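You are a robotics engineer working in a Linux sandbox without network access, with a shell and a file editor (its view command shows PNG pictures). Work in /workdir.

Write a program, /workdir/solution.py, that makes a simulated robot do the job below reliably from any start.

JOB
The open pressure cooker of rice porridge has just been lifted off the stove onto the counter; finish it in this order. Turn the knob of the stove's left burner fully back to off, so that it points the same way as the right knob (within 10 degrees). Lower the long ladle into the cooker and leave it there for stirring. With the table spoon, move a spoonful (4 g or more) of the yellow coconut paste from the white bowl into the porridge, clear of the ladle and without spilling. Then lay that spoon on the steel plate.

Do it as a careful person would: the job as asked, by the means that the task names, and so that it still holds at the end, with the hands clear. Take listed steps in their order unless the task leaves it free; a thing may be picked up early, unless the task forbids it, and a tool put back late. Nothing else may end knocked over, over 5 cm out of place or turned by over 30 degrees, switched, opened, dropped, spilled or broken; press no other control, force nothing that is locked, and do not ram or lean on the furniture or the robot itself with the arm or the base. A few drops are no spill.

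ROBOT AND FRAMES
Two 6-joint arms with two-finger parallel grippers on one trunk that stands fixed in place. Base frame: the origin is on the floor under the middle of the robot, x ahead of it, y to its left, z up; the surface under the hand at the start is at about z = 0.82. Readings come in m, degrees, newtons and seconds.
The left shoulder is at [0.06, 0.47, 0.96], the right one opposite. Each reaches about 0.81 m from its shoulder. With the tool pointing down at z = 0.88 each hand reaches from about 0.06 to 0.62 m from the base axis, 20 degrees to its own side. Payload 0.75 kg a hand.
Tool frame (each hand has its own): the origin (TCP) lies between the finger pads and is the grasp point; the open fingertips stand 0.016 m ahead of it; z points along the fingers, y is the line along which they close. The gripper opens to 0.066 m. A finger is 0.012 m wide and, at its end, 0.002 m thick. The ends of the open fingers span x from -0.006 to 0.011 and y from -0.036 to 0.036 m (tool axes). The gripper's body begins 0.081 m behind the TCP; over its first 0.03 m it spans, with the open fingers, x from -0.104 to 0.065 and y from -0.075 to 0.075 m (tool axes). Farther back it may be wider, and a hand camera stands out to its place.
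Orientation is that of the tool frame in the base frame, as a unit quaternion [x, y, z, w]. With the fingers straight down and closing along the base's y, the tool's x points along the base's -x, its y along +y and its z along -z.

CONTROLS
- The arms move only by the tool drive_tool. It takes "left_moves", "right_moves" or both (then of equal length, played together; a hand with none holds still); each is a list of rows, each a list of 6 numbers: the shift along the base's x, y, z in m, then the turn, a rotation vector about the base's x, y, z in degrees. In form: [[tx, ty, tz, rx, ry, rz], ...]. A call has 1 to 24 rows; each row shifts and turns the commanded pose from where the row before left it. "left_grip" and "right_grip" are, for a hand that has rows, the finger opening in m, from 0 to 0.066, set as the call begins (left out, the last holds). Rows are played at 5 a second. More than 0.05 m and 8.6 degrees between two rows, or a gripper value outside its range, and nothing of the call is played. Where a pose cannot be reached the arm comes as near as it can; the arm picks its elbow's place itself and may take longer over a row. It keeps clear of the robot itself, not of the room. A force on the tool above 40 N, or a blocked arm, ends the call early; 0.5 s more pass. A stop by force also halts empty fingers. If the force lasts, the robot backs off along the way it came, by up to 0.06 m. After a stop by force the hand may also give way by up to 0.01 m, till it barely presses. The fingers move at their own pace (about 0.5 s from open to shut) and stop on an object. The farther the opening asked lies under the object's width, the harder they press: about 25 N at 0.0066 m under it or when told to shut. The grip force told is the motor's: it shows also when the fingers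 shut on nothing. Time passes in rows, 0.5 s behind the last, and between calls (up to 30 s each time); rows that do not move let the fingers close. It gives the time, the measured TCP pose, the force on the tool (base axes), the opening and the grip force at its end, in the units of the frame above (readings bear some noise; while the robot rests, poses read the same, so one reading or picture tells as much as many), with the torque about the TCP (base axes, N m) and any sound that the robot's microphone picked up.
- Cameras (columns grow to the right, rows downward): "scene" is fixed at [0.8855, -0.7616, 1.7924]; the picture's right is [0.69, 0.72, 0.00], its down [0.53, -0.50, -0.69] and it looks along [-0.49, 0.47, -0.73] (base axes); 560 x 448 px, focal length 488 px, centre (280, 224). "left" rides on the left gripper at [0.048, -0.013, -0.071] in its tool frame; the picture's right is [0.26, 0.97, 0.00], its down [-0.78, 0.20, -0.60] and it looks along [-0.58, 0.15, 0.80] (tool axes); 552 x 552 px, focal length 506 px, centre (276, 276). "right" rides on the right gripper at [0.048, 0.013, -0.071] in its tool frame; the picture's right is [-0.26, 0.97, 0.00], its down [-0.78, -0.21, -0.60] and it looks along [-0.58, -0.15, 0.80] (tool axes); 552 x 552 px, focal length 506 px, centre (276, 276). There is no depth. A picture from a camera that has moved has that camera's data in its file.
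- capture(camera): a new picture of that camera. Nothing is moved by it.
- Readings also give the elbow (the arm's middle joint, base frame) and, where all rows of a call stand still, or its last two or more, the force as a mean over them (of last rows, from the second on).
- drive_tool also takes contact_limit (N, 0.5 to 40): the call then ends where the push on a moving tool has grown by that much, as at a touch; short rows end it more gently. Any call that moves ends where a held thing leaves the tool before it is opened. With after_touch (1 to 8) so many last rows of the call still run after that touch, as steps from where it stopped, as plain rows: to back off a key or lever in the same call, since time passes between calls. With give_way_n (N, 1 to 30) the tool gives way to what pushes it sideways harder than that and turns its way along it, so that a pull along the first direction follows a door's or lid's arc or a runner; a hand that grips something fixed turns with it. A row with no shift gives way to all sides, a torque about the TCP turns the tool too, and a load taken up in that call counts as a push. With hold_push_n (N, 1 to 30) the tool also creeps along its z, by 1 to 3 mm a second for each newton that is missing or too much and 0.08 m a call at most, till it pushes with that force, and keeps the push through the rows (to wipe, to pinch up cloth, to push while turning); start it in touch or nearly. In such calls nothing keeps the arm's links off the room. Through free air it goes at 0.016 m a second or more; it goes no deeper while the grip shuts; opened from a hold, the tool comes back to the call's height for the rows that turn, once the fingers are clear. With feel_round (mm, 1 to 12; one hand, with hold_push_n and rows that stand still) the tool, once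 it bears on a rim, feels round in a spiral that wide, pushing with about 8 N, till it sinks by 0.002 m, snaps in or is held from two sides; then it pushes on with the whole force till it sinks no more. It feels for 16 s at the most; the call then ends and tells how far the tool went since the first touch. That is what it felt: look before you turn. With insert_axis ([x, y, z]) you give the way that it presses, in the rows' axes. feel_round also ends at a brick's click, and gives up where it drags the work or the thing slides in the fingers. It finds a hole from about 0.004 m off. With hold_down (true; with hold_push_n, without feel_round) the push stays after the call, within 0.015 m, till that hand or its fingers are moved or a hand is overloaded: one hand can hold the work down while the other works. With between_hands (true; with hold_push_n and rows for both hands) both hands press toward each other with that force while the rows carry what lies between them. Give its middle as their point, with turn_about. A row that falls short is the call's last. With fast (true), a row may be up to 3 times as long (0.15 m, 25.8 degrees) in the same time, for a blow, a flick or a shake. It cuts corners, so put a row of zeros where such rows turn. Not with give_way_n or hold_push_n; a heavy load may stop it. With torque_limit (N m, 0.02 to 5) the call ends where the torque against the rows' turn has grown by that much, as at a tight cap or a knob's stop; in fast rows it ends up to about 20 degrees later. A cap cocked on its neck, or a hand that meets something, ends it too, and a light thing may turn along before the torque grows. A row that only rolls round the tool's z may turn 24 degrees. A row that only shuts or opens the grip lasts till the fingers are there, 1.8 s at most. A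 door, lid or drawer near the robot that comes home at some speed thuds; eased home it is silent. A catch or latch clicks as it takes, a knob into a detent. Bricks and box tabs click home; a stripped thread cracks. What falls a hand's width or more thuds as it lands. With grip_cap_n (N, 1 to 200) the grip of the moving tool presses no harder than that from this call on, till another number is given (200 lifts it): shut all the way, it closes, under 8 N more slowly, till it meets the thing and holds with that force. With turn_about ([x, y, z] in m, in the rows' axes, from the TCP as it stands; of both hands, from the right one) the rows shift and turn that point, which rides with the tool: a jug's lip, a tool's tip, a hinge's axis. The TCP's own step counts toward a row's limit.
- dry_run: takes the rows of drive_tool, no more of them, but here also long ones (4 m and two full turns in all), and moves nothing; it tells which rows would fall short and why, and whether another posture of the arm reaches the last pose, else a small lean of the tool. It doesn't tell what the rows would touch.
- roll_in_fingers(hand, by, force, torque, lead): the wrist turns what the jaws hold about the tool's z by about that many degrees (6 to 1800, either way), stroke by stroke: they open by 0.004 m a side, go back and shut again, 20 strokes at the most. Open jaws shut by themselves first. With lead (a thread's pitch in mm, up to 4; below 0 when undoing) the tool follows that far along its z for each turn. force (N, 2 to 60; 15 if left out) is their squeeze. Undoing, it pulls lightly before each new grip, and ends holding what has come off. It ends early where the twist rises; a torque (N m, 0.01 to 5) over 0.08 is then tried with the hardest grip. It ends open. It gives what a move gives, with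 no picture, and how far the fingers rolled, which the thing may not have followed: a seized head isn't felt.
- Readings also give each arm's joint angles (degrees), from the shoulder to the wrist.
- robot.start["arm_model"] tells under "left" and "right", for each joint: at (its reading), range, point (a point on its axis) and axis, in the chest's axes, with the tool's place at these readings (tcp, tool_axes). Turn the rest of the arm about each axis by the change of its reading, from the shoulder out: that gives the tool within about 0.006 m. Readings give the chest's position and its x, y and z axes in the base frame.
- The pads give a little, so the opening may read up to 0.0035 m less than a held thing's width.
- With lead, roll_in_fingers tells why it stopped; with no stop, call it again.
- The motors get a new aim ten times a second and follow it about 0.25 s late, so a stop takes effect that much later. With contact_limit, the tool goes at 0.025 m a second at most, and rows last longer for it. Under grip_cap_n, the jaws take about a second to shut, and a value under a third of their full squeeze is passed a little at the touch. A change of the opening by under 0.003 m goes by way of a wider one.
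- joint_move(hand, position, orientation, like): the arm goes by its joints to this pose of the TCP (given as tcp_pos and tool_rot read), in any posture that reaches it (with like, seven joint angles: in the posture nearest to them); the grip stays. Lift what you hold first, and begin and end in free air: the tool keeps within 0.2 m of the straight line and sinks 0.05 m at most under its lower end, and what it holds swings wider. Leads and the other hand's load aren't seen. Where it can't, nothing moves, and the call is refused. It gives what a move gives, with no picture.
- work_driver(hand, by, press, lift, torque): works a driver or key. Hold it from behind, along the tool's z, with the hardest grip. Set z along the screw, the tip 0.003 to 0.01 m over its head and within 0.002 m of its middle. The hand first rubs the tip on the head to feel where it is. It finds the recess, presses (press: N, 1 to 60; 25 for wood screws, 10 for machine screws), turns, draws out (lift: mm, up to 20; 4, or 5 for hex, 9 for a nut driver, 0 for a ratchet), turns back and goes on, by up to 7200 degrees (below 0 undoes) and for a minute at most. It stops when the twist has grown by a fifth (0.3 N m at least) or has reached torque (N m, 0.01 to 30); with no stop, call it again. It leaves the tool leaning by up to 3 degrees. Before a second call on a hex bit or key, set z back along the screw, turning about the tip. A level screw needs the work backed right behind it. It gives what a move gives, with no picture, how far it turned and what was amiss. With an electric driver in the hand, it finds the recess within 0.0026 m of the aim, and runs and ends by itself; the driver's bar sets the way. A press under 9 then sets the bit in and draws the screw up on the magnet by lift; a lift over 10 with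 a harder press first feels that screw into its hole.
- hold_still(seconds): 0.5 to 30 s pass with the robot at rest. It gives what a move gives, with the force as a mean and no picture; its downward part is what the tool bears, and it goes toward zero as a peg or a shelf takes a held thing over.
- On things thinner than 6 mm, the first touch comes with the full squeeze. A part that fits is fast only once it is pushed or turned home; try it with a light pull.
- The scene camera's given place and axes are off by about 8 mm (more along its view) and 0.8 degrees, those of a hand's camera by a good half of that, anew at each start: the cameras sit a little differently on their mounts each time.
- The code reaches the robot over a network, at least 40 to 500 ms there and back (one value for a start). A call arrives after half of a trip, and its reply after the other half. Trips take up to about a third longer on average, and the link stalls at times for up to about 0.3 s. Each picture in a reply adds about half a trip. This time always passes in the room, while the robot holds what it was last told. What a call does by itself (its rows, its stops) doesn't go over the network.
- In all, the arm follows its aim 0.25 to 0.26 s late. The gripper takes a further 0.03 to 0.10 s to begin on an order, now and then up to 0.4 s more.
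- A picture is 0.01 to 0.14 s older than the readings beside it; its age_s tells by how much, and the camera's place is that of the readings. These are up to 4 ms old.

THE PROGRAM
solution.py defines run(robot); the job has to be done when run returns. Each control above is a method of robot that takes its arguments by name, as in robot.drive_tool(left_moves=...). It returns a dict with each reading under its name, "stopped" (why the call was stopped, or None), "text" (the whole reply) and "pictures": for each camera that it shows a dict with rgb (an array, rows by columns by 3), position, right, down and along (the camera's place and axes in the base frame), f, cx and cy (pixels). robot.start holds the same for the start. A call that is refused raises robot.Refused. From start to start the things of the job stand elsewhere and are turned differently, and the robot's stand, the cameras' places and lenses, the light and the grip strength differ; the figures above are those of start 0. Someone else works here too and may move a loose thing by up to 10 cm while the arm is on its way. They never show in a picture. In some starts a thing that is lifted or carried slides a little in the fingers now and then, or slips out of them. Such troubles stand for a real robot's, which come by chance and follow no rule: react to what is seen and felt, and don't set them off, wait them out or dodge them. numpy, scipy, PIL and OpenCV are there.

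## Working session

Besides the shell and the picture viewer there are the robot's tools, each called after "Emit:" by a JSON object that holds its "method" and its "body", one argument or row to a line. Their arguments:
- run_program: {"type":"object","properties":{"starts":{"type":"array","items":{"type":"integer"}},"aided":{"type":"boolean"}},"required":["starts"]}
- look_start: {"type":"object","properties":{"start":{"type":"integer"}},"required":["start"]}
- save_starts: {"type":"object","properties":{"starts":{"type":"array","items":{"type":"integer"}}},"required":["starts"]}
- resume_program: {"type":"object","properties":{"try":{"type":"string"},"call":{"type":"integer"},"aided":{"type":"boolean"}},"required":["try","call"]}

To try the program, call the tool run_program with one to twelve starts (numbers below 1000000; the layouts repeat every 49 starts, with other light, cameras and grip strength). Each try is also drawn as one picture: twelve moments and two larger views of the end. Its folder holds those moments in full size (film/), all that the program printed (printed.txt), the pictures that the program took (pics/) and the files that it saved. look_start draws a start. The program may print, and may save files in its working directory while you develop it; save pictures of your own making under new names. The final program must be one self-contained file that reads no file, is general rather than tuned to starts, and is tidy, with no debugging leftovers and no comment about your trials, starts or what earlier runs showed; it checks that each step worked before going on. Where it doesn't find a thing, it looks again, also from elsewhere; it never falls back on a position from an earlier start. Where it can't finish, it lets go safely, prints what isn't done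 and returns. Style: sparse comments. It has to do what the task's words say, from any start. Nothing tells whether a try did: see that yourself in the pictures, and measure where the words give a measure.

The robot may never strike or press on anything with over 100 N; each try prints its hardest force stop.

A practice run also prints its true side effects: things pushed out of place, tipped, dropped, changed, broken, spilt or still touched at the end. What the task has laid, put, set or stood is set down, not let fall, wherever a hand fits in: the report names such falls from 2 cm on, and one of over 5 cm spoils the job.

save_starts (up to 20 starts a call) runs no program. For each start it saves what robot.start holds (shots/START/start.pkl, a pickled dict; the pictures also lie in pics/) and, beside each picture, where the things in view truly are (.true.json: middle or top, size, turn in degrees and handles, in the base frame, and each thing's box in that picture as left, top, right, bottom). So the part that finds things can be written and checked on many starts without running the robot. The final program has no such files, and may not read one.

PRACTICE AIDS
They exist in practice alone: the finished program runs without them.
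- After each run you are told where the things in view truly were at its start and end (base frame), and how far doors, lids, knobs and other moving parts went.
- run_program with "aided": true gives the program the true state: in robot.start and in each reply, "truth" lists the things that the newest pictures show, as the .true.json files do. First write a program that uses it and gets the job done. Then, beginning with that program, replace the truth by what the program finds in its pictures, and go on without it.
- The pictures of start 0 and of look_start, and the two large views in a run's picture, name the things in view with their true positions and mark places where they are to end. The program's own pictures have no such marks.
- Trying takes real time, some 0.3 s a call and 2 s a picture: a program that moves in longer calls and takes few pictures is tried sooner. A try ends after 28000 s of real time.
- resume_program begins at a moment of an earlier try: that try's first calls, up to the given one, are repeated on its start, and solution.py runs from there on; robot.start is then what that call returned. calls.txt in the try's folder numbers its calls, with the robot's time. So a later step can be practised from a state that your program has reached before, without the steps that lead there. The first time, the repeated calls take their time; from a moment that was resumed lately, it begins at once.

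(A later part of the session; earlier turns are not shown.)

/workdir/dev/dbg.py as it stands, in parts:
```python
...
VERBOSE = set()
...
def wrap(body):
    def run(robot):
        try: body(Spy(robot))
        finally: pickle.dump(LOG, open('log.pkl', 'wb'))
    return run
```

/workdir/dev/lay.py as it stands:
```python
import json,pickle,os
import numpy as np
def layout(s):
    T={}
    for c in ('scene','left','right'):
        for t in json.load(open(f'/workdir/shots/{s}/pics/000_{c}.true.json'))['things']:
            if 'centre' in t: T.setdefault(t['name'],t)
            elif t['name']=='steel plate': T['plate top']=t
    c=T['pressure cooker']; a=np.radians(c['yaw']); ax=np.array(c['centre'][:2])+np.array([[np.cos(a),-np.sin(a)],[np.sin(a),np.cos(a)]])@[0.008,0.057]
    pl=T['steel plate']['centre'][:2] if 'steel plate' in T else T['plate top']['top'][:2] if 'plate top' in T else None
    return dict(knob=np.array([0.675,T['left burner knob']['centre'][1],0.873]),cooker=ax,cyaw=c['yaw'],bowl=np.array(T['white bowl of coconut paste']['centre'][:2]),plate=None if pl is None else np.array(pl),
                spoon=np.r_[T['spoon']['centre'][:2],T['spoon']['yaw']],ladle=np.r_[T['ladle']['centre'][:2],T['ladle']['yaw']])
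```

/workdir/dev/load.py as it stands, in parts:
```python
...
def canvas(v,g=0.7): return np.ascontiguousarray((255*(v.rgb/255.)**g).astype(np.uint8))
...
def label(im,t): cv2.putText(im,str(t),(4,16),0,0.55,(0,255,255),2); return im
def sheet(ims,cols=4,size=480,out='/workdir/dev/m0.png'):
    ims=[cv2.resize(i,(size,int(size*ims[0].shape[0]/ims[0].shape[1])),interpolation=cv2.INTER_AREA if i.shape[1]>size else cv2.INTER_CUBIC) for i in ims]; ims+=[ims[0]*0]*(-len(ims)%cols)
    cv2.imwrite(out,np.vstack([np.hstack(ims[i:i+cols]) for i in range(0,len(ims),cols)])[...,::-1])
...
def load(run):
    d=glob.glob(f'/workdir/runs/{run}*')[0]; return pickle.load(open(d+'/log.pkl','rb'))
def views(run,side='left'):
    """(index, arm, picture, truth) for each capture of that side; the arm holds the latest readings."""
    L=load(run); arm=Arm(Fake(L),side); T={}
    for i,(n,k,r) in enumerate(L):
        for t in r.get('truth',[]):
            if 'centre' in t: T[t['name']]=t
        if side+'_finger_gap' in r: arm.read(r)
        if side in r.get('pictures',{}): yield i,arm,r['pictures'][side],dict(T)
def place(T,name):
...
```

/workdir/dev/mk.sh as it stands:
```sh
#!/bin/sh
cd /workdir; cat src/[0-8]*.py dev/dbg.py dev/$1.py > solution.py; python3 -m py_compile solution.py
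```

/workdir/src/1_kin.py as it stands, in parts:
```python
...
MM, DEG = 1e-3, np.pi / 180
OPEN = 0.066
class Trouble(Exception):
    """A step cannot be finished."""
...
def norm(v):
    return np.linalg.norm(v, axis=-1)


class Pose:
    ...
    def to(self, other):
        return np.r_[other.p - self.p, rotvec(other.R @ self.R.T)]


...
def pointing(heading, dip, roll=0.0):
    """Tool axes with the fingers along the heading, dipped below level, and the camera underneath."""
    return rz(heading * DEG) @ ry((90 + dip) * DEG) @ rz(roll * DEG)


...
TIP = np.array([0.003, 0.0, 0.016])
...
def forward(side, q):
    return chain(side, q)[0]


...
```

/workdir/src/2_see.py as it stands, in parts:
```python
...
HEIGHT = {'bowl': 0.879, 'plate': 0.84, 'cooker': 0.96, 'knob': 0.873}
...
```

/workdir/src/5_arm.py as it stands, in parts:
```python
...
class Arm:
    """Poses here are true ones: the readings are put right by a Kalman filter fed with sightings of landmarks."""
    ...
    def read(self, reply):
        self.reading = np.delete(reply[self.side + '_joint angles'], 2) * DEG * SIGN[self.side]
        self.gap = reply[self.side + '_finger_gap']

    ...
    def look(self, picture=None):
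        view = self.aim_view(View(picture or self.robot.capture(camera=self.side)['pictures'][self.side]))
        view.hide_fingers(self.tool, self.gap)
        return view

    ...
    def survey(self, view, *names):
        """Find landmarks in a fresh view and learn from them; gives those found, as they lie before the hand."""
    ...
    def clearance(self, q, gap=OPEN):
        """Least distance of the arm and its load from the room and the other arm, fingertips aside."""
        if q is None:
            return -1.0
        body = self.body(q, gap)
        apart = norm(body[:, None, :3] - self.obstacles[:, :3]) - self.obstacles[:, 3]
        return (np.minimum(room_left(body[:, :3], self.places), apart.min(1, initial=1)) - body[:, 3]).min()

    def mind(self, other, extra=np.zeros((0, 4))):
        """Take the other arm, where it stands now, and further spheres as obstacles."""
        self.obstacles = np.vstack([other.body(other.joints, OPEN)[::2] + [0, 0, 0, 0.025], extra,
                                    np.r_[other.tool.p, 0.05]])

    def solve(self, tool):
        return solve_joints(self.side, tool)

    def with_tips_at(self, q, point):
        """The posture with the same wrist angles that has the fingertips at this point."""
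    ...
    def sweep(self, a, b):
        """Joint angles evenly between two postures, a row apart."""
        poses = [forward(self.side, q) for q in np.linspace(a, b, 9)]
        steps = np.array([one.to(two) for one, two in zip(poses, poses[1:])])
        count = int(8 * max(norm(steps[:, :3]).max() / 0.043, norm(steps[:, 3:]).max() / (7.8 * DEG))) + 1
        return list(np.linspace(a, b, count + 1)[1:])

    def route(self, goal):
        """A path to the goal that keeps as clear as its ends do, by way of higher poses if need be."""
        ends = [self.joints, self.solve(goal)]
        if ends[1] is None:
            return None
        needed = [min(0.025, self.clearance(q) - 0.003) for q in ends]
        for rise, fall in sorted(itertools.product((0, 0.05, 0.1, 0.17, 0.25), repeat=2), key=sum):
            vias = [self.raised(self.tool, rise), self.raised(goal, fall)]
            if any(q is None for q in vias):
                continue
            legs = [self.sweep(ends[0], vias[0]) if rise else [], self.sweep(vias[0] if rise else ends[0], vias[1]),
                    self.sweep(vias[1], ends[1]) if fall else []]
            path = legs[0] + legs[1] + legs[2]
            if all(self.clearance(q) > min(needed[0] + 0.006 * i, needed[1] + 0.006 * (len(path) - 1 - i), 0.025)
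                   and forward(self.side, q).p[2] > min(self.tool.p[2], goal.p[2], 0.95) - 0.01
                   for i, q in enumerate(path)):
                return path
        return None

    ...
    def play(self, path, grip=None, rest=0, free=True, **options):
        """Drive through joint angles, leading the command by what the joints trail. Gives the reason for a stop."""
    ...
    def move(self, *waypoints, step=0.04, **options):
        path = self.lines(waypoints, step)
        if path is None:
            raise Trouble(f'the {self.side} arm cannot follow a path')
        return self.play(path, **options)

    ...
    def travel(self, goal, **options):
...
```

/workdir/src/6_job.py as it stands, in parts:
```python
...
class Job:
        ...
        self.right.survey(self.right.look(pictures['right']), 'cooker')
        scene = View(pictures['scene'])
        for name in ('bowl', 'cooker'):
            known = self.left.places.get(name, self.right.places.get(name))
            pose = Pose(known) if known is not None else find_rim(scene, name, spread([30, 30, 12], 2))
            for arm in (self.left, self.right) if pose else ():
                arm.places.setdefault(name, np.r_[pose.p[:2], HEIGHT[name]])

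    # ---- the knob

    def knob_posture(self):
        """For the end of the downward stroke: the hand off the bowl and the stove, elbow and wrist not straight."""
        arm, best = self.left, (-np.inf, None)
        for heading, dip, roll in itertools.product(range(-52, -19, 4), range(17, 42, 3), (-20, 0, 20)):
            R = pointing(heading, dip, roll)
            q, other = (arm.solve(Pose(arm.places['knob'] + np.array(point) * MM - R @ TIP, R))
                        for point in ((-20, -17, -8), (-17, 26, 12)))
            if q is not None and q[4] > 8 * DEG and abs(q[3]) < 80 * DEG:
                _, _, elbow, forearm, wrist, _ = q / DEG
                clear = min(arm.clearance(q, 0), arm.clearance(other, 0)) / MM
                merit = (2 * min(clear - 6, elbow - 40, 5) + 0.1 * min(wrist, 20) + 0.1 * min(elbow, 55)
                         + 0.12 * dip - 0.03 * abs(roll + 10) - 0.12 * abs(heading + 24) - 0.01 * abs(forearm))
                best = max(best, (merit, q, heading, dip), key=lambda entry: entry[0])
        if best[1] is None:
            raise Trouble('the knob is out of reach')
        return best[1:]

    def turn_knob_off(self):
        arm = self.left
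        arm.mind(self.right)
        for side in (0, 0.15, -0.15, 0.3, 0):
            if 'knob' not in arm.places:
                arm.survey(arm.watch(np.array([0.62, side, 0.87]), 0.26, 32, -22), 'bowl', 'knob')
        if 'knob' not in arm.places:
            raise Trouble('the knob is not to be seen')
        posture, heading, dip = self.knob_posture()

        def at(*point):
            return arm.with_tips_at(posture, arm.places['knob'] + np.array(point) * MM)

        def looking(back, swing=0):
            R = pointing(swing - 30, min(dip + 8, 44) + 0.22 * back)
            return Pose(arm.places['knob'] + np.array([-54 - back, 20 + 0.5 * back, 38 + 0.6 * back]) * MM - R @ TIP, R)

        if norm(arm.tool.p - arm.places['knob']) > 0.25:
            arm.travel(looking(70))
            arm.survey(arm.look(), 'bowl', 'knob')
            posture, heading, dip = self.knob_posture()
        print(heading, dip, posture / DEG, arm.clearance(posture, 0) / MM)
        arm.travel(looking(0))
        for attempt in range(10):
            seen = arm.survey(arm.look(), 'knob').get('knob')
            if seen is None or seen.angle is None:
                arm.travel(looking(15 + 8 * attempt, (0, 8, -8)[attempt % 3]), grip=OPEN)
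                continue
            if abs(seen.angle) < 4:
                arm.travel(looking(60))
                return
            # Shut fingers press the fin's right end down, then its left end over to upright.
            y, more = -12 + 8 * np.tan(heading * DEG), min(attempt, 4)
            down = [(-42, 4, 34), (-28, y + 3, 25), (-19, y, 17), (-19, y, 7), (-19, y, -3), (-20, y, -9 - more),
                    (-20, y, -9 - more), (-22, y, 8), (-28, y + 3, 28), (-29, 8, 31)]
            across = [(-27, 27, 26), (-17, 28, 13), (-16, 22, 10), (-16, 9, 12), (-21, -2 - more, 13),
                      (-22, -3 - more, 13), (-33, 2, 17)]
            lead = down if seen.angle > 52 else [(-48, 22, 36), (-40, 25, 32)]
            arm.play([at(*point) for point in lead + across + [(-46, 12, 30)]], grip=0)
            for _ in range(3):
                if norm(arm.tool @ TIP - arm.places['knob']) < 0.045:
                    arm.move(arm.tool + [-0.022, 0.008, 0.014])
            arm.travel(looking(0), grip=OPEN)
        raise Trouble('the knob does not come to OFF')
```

Emit:
{"method": "run_program", "body": {
  "starts": [0,5,7,17,28],
  "aided": true
}}

```text
start 0: the program ran to its end; ended at 23 s after 11 calls; force stops 0; side effects: none; picture: runs/018_start0/film.png
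truly, at the start (base frame, m): left burner knob middle [0.666, -0.03, 0.873], turned to 90.0 degrees (shut 0.0, open 180.0); ladle middle [0.322, -0.579, 0.825], turned -87.0 degrees; pressure cooker middle [0.506, -0.277, 0.89], turned 6.0 degrees; spoon middle [0.281, 0.014, 0.829], turned -72.0 degrees; white bowl of coconut paste middle [0.492, 0.043, 0.85], turned 138.0 degrees; steel plate top [0.358, 0.412, 0.821], turned 6.0 degrees; steel plate middle [0.358, 0.412, 0.83], turned 6.0 degrees; steel bowl middle [0.585, 0.46, 0.845], turned -90.0 degrees; steel bowl middle [0.58, 0.605, 0.845], turned -90.0 degrees
truly, at the end (base frame, m): left burner knob middle [0.666, -0.03, 0.873], turned to 1.7 degrees (shut 0.0, open 180.0); ladle middle [0.322, -0.579, 0.825], turned -87.0 degrees; pressure cooker middle [0.506, -0.277, 0.89], turned 6.0 degrees; spoon middle [0.281, 0.014, 0.829], turned -72.0 degrees; white bowl of coconut paste middle [0.492, 0.043, 0.85], turned 138.0 degrees; steel plate top [0.358, 0.412, 0.821], turned 6.0 degrees; lighter button middle [0.717, -0.182, 0.916], slid to -0.0 (shut 0.0, open 0.014); pressure weight middle [0.735, 0.215, 0.837], turned -90.0 degrees; left burner head middle [0.844, 0.0, 0.914], turned -90.0 degrees; left pan support middle [0.844, 0.0, 0.919], turned -90.0 degrees; gas lighter middle [0.805, -0.189, 0.915], turned -94.0 degrees; gas stove middle [0.824, -0.197, 0.867], turned -90.0 degrees; right burner knob middle [0.666, -0.341, 0.873], turned to 0.0 degrees (shut 0.0, open 180.0)
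truly, parts that move: left burner knob turns from 0 (shut) to 180 (open) degrees: 90 at the start, 1.7 to 90 on the way, 1.7 at the end; lighter button slides from 0 (shut) to 14 (open) mm: -0 at the start, -0 to -0 on the way, -0 at the end; right burner knob turns from 0 (shut) to 180 (open) degrees: 0 at the start, 0 to 0 on the way, 0 at the end
 see l t=0.0 #0 plate:[-0.8 -4.6  0.8]s1.00 missing ['bowl', 'knob'] [-0.   0.4  0.5  1.   0.   0.2 -0. ]
 see r t=0.0 #0  missing ['cooker'] [0. 0. 0. 0. 0. 0. 0.]
 go l t=4.2 #1 n=14 err [-1.1  1.7 -0.5] F 20 q3 64 knob 90.0
 see l t=4.2 #2 bowl:[ 2.6  8.8 -0.5]s1.00 knob:[ 4.5 10.4 -0.1]s1.00 ang 89.0/90.0 missing [] [-0.   0.   0.4  1.9  0.2  2.4 -0. ]
-52 23 [-36.3  67.8  35.  -53.4  18.1  58.3] 2.8616100272134544
 go l t=6.4 #3 n=6 err [-1.4 -1.  -2.4] F 20 q3 56 knob 90.0
 see l t=6.4 #4 knob:[ 5.3 11.   0.9]s1.00 ang 90.1/90.0 missing [] [ 0.   0.   0.4  2.   0.2  2.3 -0. ]
 go l t=11.4 #5 n=18 err [ 2.7 -1.5  0.2] F 23 q3 53 knob 53.0
 go l t=13.8 #6 n=7 err [-1.2  0.6 -4.7] F 7 q3 57 knob 53.0
 see l t=13.8 #7 knob:[ 7.5 11.1  1.1]s1.00 ang 52.5/53.0 missing [] [ 0.   0.   0.4  2.   0.2  2.4 -0. ]
 go l t=18.8 #8 n=18 err [ 0.1 -1.9  0.9] F 24 q3 53 knob 1.7
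 go l t=21.1 #9 n=7 err [-0.8 -1.3 -0.9] F 6 q3 56 knob 1.7
 see l t=21.1 #10 knob:[ 6.7 10.3  1.3]s1.00 ang 1.7/1.7 missing [] [ 0.1  0.   0.4  2.   0.1  2.5 -0. ]
 go l t=22.8 #11 n=2 err [ 2.6 -2.1  0.5] F 23 q3 64 knob 1.7

start 5: the program ran to its end; ended at 17 s after 11 calls; force stops 0; side effects: none; picture: runs/018_start5/film.png
truly, at the start (base frame, m): left burner knob middle [0.666, 0.02, 0.873], turned to 90.0 degrees (shut 0.0, open 180.0); ladle middle [0.298, -0.397, 0.825], turned -89.0 degrees; pressure cooker middle [0.432, -0.177, 0.89], turned 0.0 degrees; spoon middle [0.269, 0.115, 0.829], turned -86.0 degrees; white bowl of coconut paste middle [0.47, 0.13, 0.85], turned -90.0 degrees; steel plate top [0.357, 0.365, 0.821], turned 96.0 degrees; steel plate middle [0.357, 0.365, 0.83], turned 96.0 degrees
truly, at the end (base frame, m): left burner knob middle [0.666, 0.02, 0.873], turned to -0.0 degrees (shut 0.0, open 180.0); ladle middle [0.298, -0.397, 0.825], turned -89.0 degrees; pressure cooker middle [0.432, -0.177, 0.89], turned 0.0 degrees; spoon middle [0.269, 0.115, 0.829], turned -86.0 degrees; white bowl of coconut paste middle [0.47, 0.13, 0.85], turned -90.0 degrees; steel plate top [0.357, 0.365, 0.821], turned 96.0 degrees; lighter button middle [0.717, -0.132, 0.916], slid to -0.0 (shut 0.0, open 0.014); left burner head middle [0.844, 0.05, 0.914], turned -90.0 degrees; pressure weight middle [0.735, 0.265, 0.837], turned -90.0 degrees; left pan support middle [0.844, 0.05, 0.919], turned -90.0 degrees; gas lighter middle [0.805, -0.139, 0.915], turned -94.0 degrees; gas stove middle [0.824, -0.147, 0.867], turned -90.0 degrees; steel plate middle [0.357, 0.365, 0.83], turned 96.0 degrees; right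 burner knob middle [0.666, -0.291, 0.873], turned to 0.0 degrees (shut 0.0, open 180.0)
truly, parts that move: left burner knob turns from 0 (shut) to 180 (open) degrees: 90 at the start, -0 to 90 on the way, -0 at the end; lighter button slides from 0 (shut) to 14 (open) mm: -0 at the start, -0 to -0 on the way, -0 at the end; right burner knob turns from 0 (shut) to 180 (open) degrees: 0 at the start, 0 to 0 on the way, 0 at the end
 see l t=0.0 #0 bowl:[-4.3 -7.8 -0.9]s0.86 plate:[ 3.8 -8.1  1. ]s1.00 knob:[ -8.2 -12.8  -0.7]s1.00 ang 88.3/90.0 missing [] [ 0.1  0.   0.  -0.1  0.3 -2.1  0. ]
 see r t=0.0 #0 cooker:[-5.2 -0.7 -0.4]s0.97 missing [] [-0.  -0.6 -0.3  2.   1.1  0.1 -0. ]
 go l t=3.1 #1 n=9 err [-0.3  0.2 -3.6] F 9 q3 68 knob 90.0
 see l t=3.1 #2 knob:[-4.6  0.4 -0.7]s1.00 ang 89.2/90.0 missing ['bowl'] [-0.2  0.   0.1  0.1  0.4 -3.7 -0. ]
-24 32 [-42.8  59.5  45.7  42.3  23.9 -70. ] 21.371824149725786
 go l t=4.8 #3 n=4 err [ 0.6 -0.  -0. ] F 9 q3 61 knob 90.0
 see l t=4.8 #4 knob:[-1.9 -0.6  0.4]s1.00 ang 89.5/90.0 missing [] [-0.2  0.1  0.1  0.1  0.3 -3.9 -0. ]
 go l t=9.6 #5 n=18 err [ 1.4 -0.6  1.8] F 26 q3 60 knob 44.0
 go l t=11.6 #6 n=6 err [ 1.9 -0.3 -2. ] F 9 q3 60 knob 44.0
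 see l t=11.6 #7 knob:[-0.8 -0.3 -0.4]s1.00 ang 43.7/44.0 missing [] [-0.1  0.1  0.1  0.1  0.3 -3.8 -0. ]
   !! t=14.8 call 8 ['heard: click']
 go l t=14.8 #8 n=10 err [-1.1 -1.   1.9] F 26 q3 60 knob -0.0
 go l t=16.2 #9 n=4 err [1.4 0.7 0.7] F 9 q3 60 knob -0.0
 see l t=16.2 #10 knob:[-0.9  0.3  0.1]s1.00 ang 0.1/-0.0 missing [] [-0.1  0.1  0.1  0.1  0.2 -3.8 -0. ]
 go l t=17.4 #11 n=2 err [ 2.1 -0.8  2. ] F 25 q3 65 knob -0.0

start 7: the program ran to its end; ended at 20 s after 11 calls; force stops 0; side effects: none; picture: runs/018_start7/film.png
truly, at the start (base frame, m): left burner knob middle [0.666, 0.07, 0.873], turned to 90.0 degrees (shut 0.0, open 180.0); ladle middle [0.298, -0.347, 0.825], turned -89.0 degrees; pressure cooker middle [0.432, -0.127, 0.89], turned 0.0 degrees; spoon middle [0.294, 0.171, 0.829], turned -138.0 degrees; white bowl of coconut paste middle [0.477, 0.163, 0.85], turned 89.0 degrees; steel plate top [0.339, 0.447, 0.821], turned 145.0 degrees; steel plate middle [0.339, 0.447, 0.83], turned 145.0 degrees
truly, at the end (base frame, m): left burner knob middle [0.666, 0.07, 0.873], turned to -0.0 degrees (shut 0.0, open 180.0); ladle middle [0.298, -0.347, 0.825], turned -89.0 degrees; pressure cooker middle [0.432, -0.127, 0.89], turned 0.0 degrees; spoon middle [0.294, 0.171, 0.829], turned -138.0 degrees; white bowl of coconut paste middle [0.477, 0.163, 0.85], turned 89.0 degrees; steel plate top [0.339, 0.447, 0.821], turned 145.0 degrees; lighter button middle [0.717, -0.082, 0.916], slid to -0.0 (shut 0.0, open 0.014); pressure weight middle [0.735, 0.315, 0.837], turned -90.0 degrees; left burner head middle [0.844, 0.1, 0.914], turned -90.0 degrees; left pan support middle [0.844, 0.1, 0.919], turned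 -90.0 degrees; gas lighter middle [0.805, -0.089, 0.915], turned -94.0 degrees; gas stove middle [0.824, -0.097, 0.867], turned -90.0 degrees; right burner knob middle [0.666, -0.241, 0.873], turned to 0.0 degrees (shut 0.0, open 180.0); steel plate middle [0.339, 0.447, 0.83], turned 145.0 degrees
truly, parts that move: left burner knob turns from 0 (shut) to 180 (open) degrees: 90 at the start, -0 to 90 on the way, -0 at the end; lighter button slides from 0 (shut) to 14 (open) mm: -0 at the start, -0 to -0 on the way, -0 at the end; right burner knob turns from 0 (shut) to 180 (open) degrees: 0 at the start, 0 to 0 on the way, 0 at the end
 see l t=0.0 #0 bowl:[-4.1  2.9 -0.3]s1.00 plate:[-4.6 -0.5  1.1]s1.00 knob:[-3.3  4.   0. ]s1.00 ang 89.2/90.0 missing [] [-0.  -0.   0.   1.1  0.9 -0.  -0. ]
 see r t=0.0 #0 cooker:[ 1.3 16.8  0.6]s0.95 missing [] [-0.   0.3  0.2  1.8 -0.1 -0.1  0. ]
 go l t=3.1 #1 n=8 err [-2.1  0.2 -2.6] F 6 q3 73 knob 90.0
 see l t=3.1 #2 knob:[-0.6  6.5  0.1]s1.00 ang 89.6/90.0 missing ['bowl'] [-0.1  0.   0.1  1.4  0.8 -0.1  0. ]
-24 41 [-37.6  53.4  52.6  22.5  27.6 -49.1] 16.722909629811046
 go l t=5.4 #3 n=5 err [ 0.4  1.  -3. ] F 6 q3 69 knob 90.0
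 see l t=5.4 #4 knob:[0.3 6.4 0.1]s1.00 ang 89.4/90.0 missing [] [-0.1  0.   0.1  1.4  0.8 -0.1  0. ]
 go l t=10.6 #5 n=18 err [ 0.7 -0.3  0.4] F 25 q3 65 knob 42.2
 go l t=12.7 #6 n=6 err [1.1 0.2 1.6] F 8 q3 68 knob 42.2
 see l t=12.7 #7 knob:[1.2 6.5 0.8]s1.00 ang 41.8/42.2 missing [] [-0.1  0.1  0.1  1.5  0.8  0.   0. ]
   !! t=16.3 call 8 ['heard: click']
 go l t=16.3 #8 n=10 err [ 1.4 -0.2 -0.2] F 25 q3 65 knob -0.0
 go l t=18.4 #9 n=6 err [1.2 0.7 0.6] F 6 q3 68 knob -0.0
 see l t=18.4 #10 knob:[1.  6.6 0.9]s1.00 ang -0.3/-0.0 missing [] [-0.1  0.1  0.1  1.6  0.7  0.1  0. ]
 go l t=20.2 #11 n=2 err [1.1 0.6 0.1] F 21 q3 72 knob -0.0

start 17: the program crashed; ended at 4 s after 2 calls; force stops 0; side effects: none; picture: runs/018_start17/film.png
truly, at the start (base frame, m): left burner knob middle [0.666, -0.03, 0.873], turned to 90.0 degrees (shut 0.0, open 180.0); ladle middle [0.298, -0.447, 0.825], turned -89.0 degrees; pressure cooker middle [0.432, -0.227, 0.89], turned 0.0 degrees; spoon middle [0.312, 0.061, 0.829], turned 22.0 degrees; white bowl of coconut paste middle [0.496, 0.071, 0.85], turned -10.0 degrees; steel plate top [0.378, 0.302, 0.821], turned -11.0 degrees; steel plate middle [0.378, 0.302, 0.83], turned -11.0 degrees
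truly, at the end (base frame, m): left burner knob middle [0.666, -0.03, 0.873], turned to 90.0 degrees (shut 0.0, open 180.0); ladle middle [0.298, -0.447, 0.825], turned -89.0 degrees; pressure cooker middle [0.432, -0.227, 0.89], turned 0.0 degrees; spoon middle [0.312, 0.061, 0.829], turned 22.0 degrees; white bowl of coconut paste middle [0.496, 0.071, 0.85], turned -10.0 degrees; lighter button middle [0.716, -0.182, 0.916], slid to -0.0 (shut 0.0, open 0.014); left burner head middle [0.844, 0.0, 0.914], turned -90.0 degrees; left pan support middle [0.844, 0.0, 0.919], turned -90.0 degrees; gas lighter middle [0.805, -0.189, 0.915], turned -94.0 degrees; steel plate middle [0.378, 0.302, 0.83], turned -11.0 degrees; gas stove middle [0.824, -0.197, 0.867], turned -90.0 degrees; right burner knob middle [0.666, -0.341, 0.873], turned to 0.0 degrees (shut 0.0, open 180.0); steel bowl middle [0.585, 0.46, 0.845], turned -90.0 degrees
truly, parts that move: left burner knob turns from 0 (shut) to 180 (open) degrees: 90 at the start, 90 to 90 on the way, 90 at the end; lighter button slides from 0 (shut) to 14 (open) mm: -0 at the start, -0 to -0 on the way, -0 at the end; right burner knob turns from 0 (shut) to 180 (open) degrees: 0 at the start, 0 to 0 on the way, 0 at the end
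 see l t=0.0 #0 bowl:[-1.9 -2.8 -2.1]s1.00 plate:[-7.7 -8.3  1.8]s1.00 knob:[ 0.4  1.  -0.2]s1.00 ang 89.6/90.0 missing [] [ 0.   0.1  0.  -3.3 -1.1 -0.9  0. ]
 see r t=0.0 #0 cooker:[-3.7 -3.7 -0.5]s1.00 missing [] [ 0.  -0.2 -0.1 -0.8  1.9 -0.4 -0. ]
 go l t=3.5 #1 n=10 err [-0.1  1.3 -3.3] F 8 q3 60 knob 90.0
 see l t=3.5 #2 knob:[ -2.4 -14.7  -0.7]s1.00 ang 90.5/90.0 missing ['bowl'] [ 0.3  0.  -0.1 -3.8 -1.1  0.6 -0. ]
Traceback (most recent call last):
  File "solution.py", line 867, in run
    try: body(Spy(robot))
         ~~~~^^^^^^^^^^^^
  File "solution.py", line 873, in body
    job.turn_knob_off()
    ~~~~~~~~~~~~~~~~~^^
  File "solution.py", line 798, in turn_knob_off
    posture, heading, dip = self.knob_posture()
                            ~~~~~~~~~~~~~~~~~^^
  File "solution.py", line 775, in knob_posture
    raise Trouble('the knob is out of reach')
<run_path>.Trouble: the knob is out of reach

start 28: the program ran to its end; ended at 24 s after 15 calls; force stops 0; side effects: none; picture: runs/018_start28/film.png
truly, at the start (base frame, m): left burner knob middle [0.666, 0.02, 0.873], turned to 90.0 degrees (shut 0.0, open 180.0); ladle middle [0.298, -0.397, 0.825], turned -89.0 degrees; pressure cooker middle [0.432, -0.177, 0.89], turned 0.0 degrees; spoon middle [0.262, 0.079, 0.829], turned -74.0 degrees; white bowl of coconut paste middle [0.498, 0.178, 0.85], turned -145.0 degrees; steel plate top [0.355, 0.452, 0.821], turned -91.0 degrees; steel plate middle [0.355, 0.452, 0.83], turned -91.0 degrees; steel tumbler middle [0.56, 0.78, 0.866], turned -90.0 degrees; steel bowl middle [0.58, 0.655, 0.845], turned -90.0 degrees
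truly, at the end (base frame, m): left burner knob middle [0.666, 0.02, 0.873], turned to -0.0 degrees (shut 0.0, open 180.0); ladle middle [0.298, -0.397, 0.825], turned -89.0 degrees; pressure cooker middle [0.432, -0.177, 0.89], turned 0.0 degrees; spoon middle [0.262, 0.079, 0.829], turned -74.0 degrees; white bowl of coconut paste middle [0.498, 0.178, 0.85], turned -145.0 degrees; steel plate top [0.355, 0.452, 0.821], turned -91.0 degrees; lighter button middle [0.717, -0.132, 0.916], slid to -0.0 (shut 0.0, open 0.014); pressure weight middle [0.735, 0.265, 0.837], turned -90.0 degrees; left burner head middle [0.844, 0.05, 0.914], turned -90.0 degrees; left pan support middle [0.844, 0.05, 0.919], turned -90.0 degrees; gas lighter middle [0.805, -0.139, 0.915], turned -94.0 degrees; gas stove middle [0.824, -0.147, 0.867], turned -90.0 degrees; right burner knob middle [0.666, -0.291, 0.873], turned to 0.0 degrees (shut 0.0, open 180.0); steel plate middle [0.355, 0.452, 0.83], turned -91.0 degrees
truly, parts that move: left burner knob turns from 0 (shut) to 180 (open) degrees: 90 at the start, -0 to 90 on the way, -0 at the end; lighter button slides from 0 (shut) to 14 (open) mm: -0 at the start, -0 to -0 on the way, -0 at the end; right burner knob turns from 0 (shut) to 180 (open) degrees: 0 at the start, 0 to 0 on the way, 0 at the end
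 see l t=0.0 #0  missing ['bowl', 'plate', 'knob'] [0. 0. 0. 0. 0. 0. 0.]
 see r t=0.0 #0 cooker:[-1.1 -7.1 -0.5]s0.86 missing [] [-0.  -0.4 -0.2  1.3  0.7  0.1 -0. ]
 go l t=6.0 #1 n=23 err [-0.4 -1.4 -0.5] F 21 q3 64 knob 90.0
 see l t=6.0 #2  missing ['bowl', 'knob'] [0. 0. 0. 0. 0. 0. 0.]
 go l t=7.8 #3 n=4 err [-0.4 -1.4 -1.8] F 19 q3 94 knob 90.0
 see l t=7.8 #4 bowl:[ 9.2 -1.8  0.3]s1.00 knob:[10.9 -2.1 -0.3]s1.00 ang 88.5/90.0 missing [] [ 0.  -0.1 -0.2 -0.3 -2.5  0.  -0. ]
 go l t=9.6 #5 n=4 err [-2.5  0.9 -0.8] F 19 q3 75 knob 90.0
 see l t=9.6 #6 knob:[10.3 -0.1  0.7]s1.00 ang 89.8/90.0 missing ['bowl'] [-0.1 -0.1 -0.2 -0.1 -2.6 -0.2  0. ]
-24 26 [-42.1  61.6  45.4  58.9  19.  -85.6] 27.334512157111384
 go l t=11.2 #7 n=3 err [ 1.6 -0.7 -0.4] F 21 q3 62 knob 90.0
 see l t=11.2 #8 knob:[10.2 -0.5  0.6]s1.00 ang 89.5/90.0 missing [] [-0.  -0.1 -0.2 -0.2 -2.5 -0.2  0. ]
 go l t=16.2 #9 n=18 err [ 0.3 -0.4  1.7] F 24 q3 62 knob 6.0
 go l t=17.8 #10 n=4 err [ 0.4  1.4 -0.7] F 24 q3 64 knob 6.0
 see l t=17.8 #11 knob:[11.7 -0.1  1.1]s1.00 ang 6.4/6.0 missing [] [-0.  -0.1 -0.3 -0.1 -2.6 -0.2  0. ]
   !! t=21.1 call 12 ['heard: click']
 go l t=21.1 #12 n=10 err [0.4 0.5 0.1] F 25 q3 62 knob -0.0
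 go l t=22.7 #13 n=4 err [ 0.4  1.2 -2.1] F 26 q3 63 knob -0.0
 see l t=22.7 #14 knob:[11.2 -0.3 -0.8]s1.00 ang -0.2/-0.0 missing [] [-0.  -0.1 -0.3 -0.  -2.6 -0.2  0. ]
 go l t=24.3 #15 n=2 err [ 0.1  0.7 -0.1] F 25 q3 71 knob -0.0
```

```bash
cd /workdir/dev; cat > t4.py <<'E'
exec(open('/workdir/dev/load.py').read())
ims=[]
for run in sys.argv[1:]:
  for n,(i,arm,pic,T) in enumerate(views(run)):
    if n>2: break
    v=arm.look(pic); K=place(T,'knob'); f=arm.survey(v,'bowl','knob')
    ims.append(label(canvas(v),f"{run} {i} {list(f)}"))
sheet(ims[:12],3,440)
E
python3 t4.py 018_start28 018_start17
```

```text
(no output)
```

View /workdir/dev/m0.png

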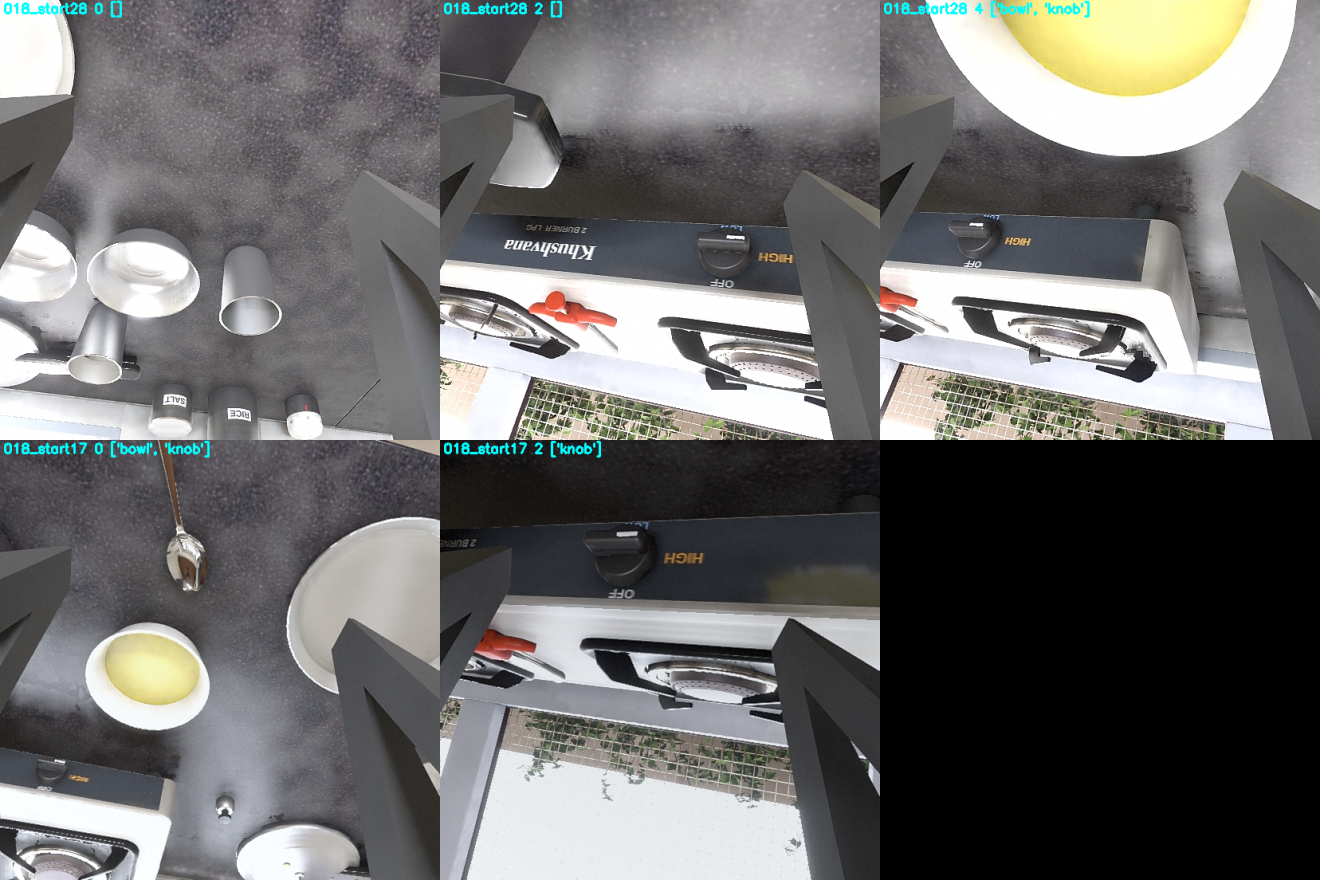

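```bash
cd /workdir; python3 - <<'E'
s=open('src/5_arm.py').read()
a=s.index("        poses = [forward(self.side, q) for q in np.linspace(a, b, 9)]"); b=s.index("    def route(")
s=s[:a]+'''        poses = [forward(self.side, q) for q in np.linspace(a, b, 9)]
        steps = np.array([one.to(two) for one, two in zip(poses, poses[1:])])
        rows = np.r_[0, np.cumsum(np.maximum(norm(steps[:, :3]) / 0.046, norm(steps[:, 3:]) / (8 * DEG)) + 1e-6)]
        shares = np.interp(np.linspace(0, rows[-1], int(rows[-1]) + 2)[1:], rows, np.linspace(0, 1, 9))
        return [a + (b - a) * share for share in shares]

'''+s[b:]
open('src/5_arm.py','w').write(s)
s=open('src/6_job.py').read()
s=s[:s.index('    # ---- the knob')]+'''    # ---- the knob

    def knob_posture(self):
        """For the end of the downward stroke: the hand off the bowl and the stove, elbow and wrist not straight."""
        arm, best = self.left, (-np.inf, None)
        for heading, dip, roll in itertools.product(range(-52, -19, 4), range(14, 42, 3), (-20, 0, 20)):
            R = pointing(heading, dip, roll)
            q, other = (arm.solve(Pose(arm.places['knob'] + np.array(point) * MM - R @ TIP, R))
                        for point in ((-20, -17, -8), (-17, 26, 12)))
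            if q is not None and abs(q[3]) < 115 * DEG:
                _, _, elbow, forearm, wrist, _ = q / DEG
                clear = min(arm.clearance(q, 0), arm.clearance(other, 0)) / MM
                merit = (2 * min(clear - 6, elbow - 40, 5) + 0.15 * min(wrist, 20) + 0.1 * min(elbow, 55)
                         + 0.12 * dip - 0.03 * abs(roll + 10) - 0.12 * abs(heading + 24) - 0.01 * abs(forearm))
                best = max(best, (merit, q, heading, dip), key=lambda entry: entry[0])
        if best[1] is None:
            raise Trouble('the knob is out of reach')
        return best[1:]

    def turn_knob_off(self):
        arm, dip = self.left, 29
        arm.mind(self.right)

        def looking(back, swing=0, spot=None):
            R = pointing(swing - 30, min(dip + 8, 44) + 0.22 * back)
            offset = np.array([-54 - back, 20 + 0.5 * back, 38 + 0.6 * back]) * MM
            return Pose(arm.places.get('knob', spot) + offset - R @ TIP, R)

        def at(*point):
            return arm.with_tips_at(posture, arm.places['knob'] + np.array(point) * MM)

        for back, side in ((85, 0), (140, 0.1), (170, -0.1), (140, 0.25), (200, 0)):
            goal = looking(back, spot=np.array([0.66, side, HEIGHT['knob']]))
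            if arm.clearance(arm.solve(goal)) > 0.02:
                arm.travel(goal)
                if 'knob' in arm.survey(arm.look(), 'bowl', 'knob'):
                    break
                arm.places.pop('knob', None)
        else:
            raise Trouble('the knob is not to be seen')
        posture, heading, dip = self.knob_posture()
        print(heading, dip, posture / DEG, arm.clearance(posture, 0) / MM)
        arm.travel(looking(0))
        for attempt in range(10):
            seen = arm.survey(arm.look(), 'knob').get('knob')
            if seen is None or seen.angle is None:
                arm.travel(looking(15 + 8 * attempt, (0, 8, -8)[attempt % 3]), grip=OPEN)
                continue
            if abs(seen.angle) < 4:
                arm.travel(looking(60))
                return
            # Shut fingers press the fin's right end down, then its left end over to upright.
            y, more = -12 + 8 * np.tan(heading * DEG), min(attempt, 4)
            down = [(-40, 2, 34), (-26, y, 26), (-19, y, 18), (-19, y, 6), (-19, y, -6), (-20, y, -10 - more),
                    (-20, y, -10 - more), (-23, y, 12), (-29, y + 2, 32), (-30, 10, 33), (-29, 30, 31)]
            across = [(-22, 31, 22), (-17, 30, 10), (-16, 25, 8), (-16, 11, 11), (-21, -3 - more, 13),
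                      (-22, -4 - more, 13), (-22, -4 - more, 13), (-34, 2, 17), (-46, 12, 30)]
            lead = down if seen.angle > 55 else [(-48, 24, 36), (-36, 30, 31)]
            arm.play([at(*point) for point in lead + across], grip=0)
            for _ in range(3):
                if norm(arm.tool @ TIP - arm.places['knob']) < 0.045:
                    arm.move(arm.tool + [-0.022, 0.008, 0.014])
            arm.play(arm.sweep(arm.joints, arm.solve(looking(0))), grip=OPEN)
        raise Trouble('the knob does not come to OFF')
'''
open('src/6_job.py','w').write(s)
E
cat > dev/x1.py <<'E'
VERBOSE |= {'knob'}
_ap = Arm.play
def _p(self, path, *a, **k):
    r = _ap(self, path, *a, **k)
    if len(path) > 9: print(f" t={NOW[0]} n={len(path)} knob {TRUE.get('left burner knob',{}).get('now')}")
    return r
Arm.play = _p
def body(robot):
    job = Job(robot)
    job.turn_knob_off()
run = wrap(body)
E
dev/mk.sh x1
```

```text
(no output)
```

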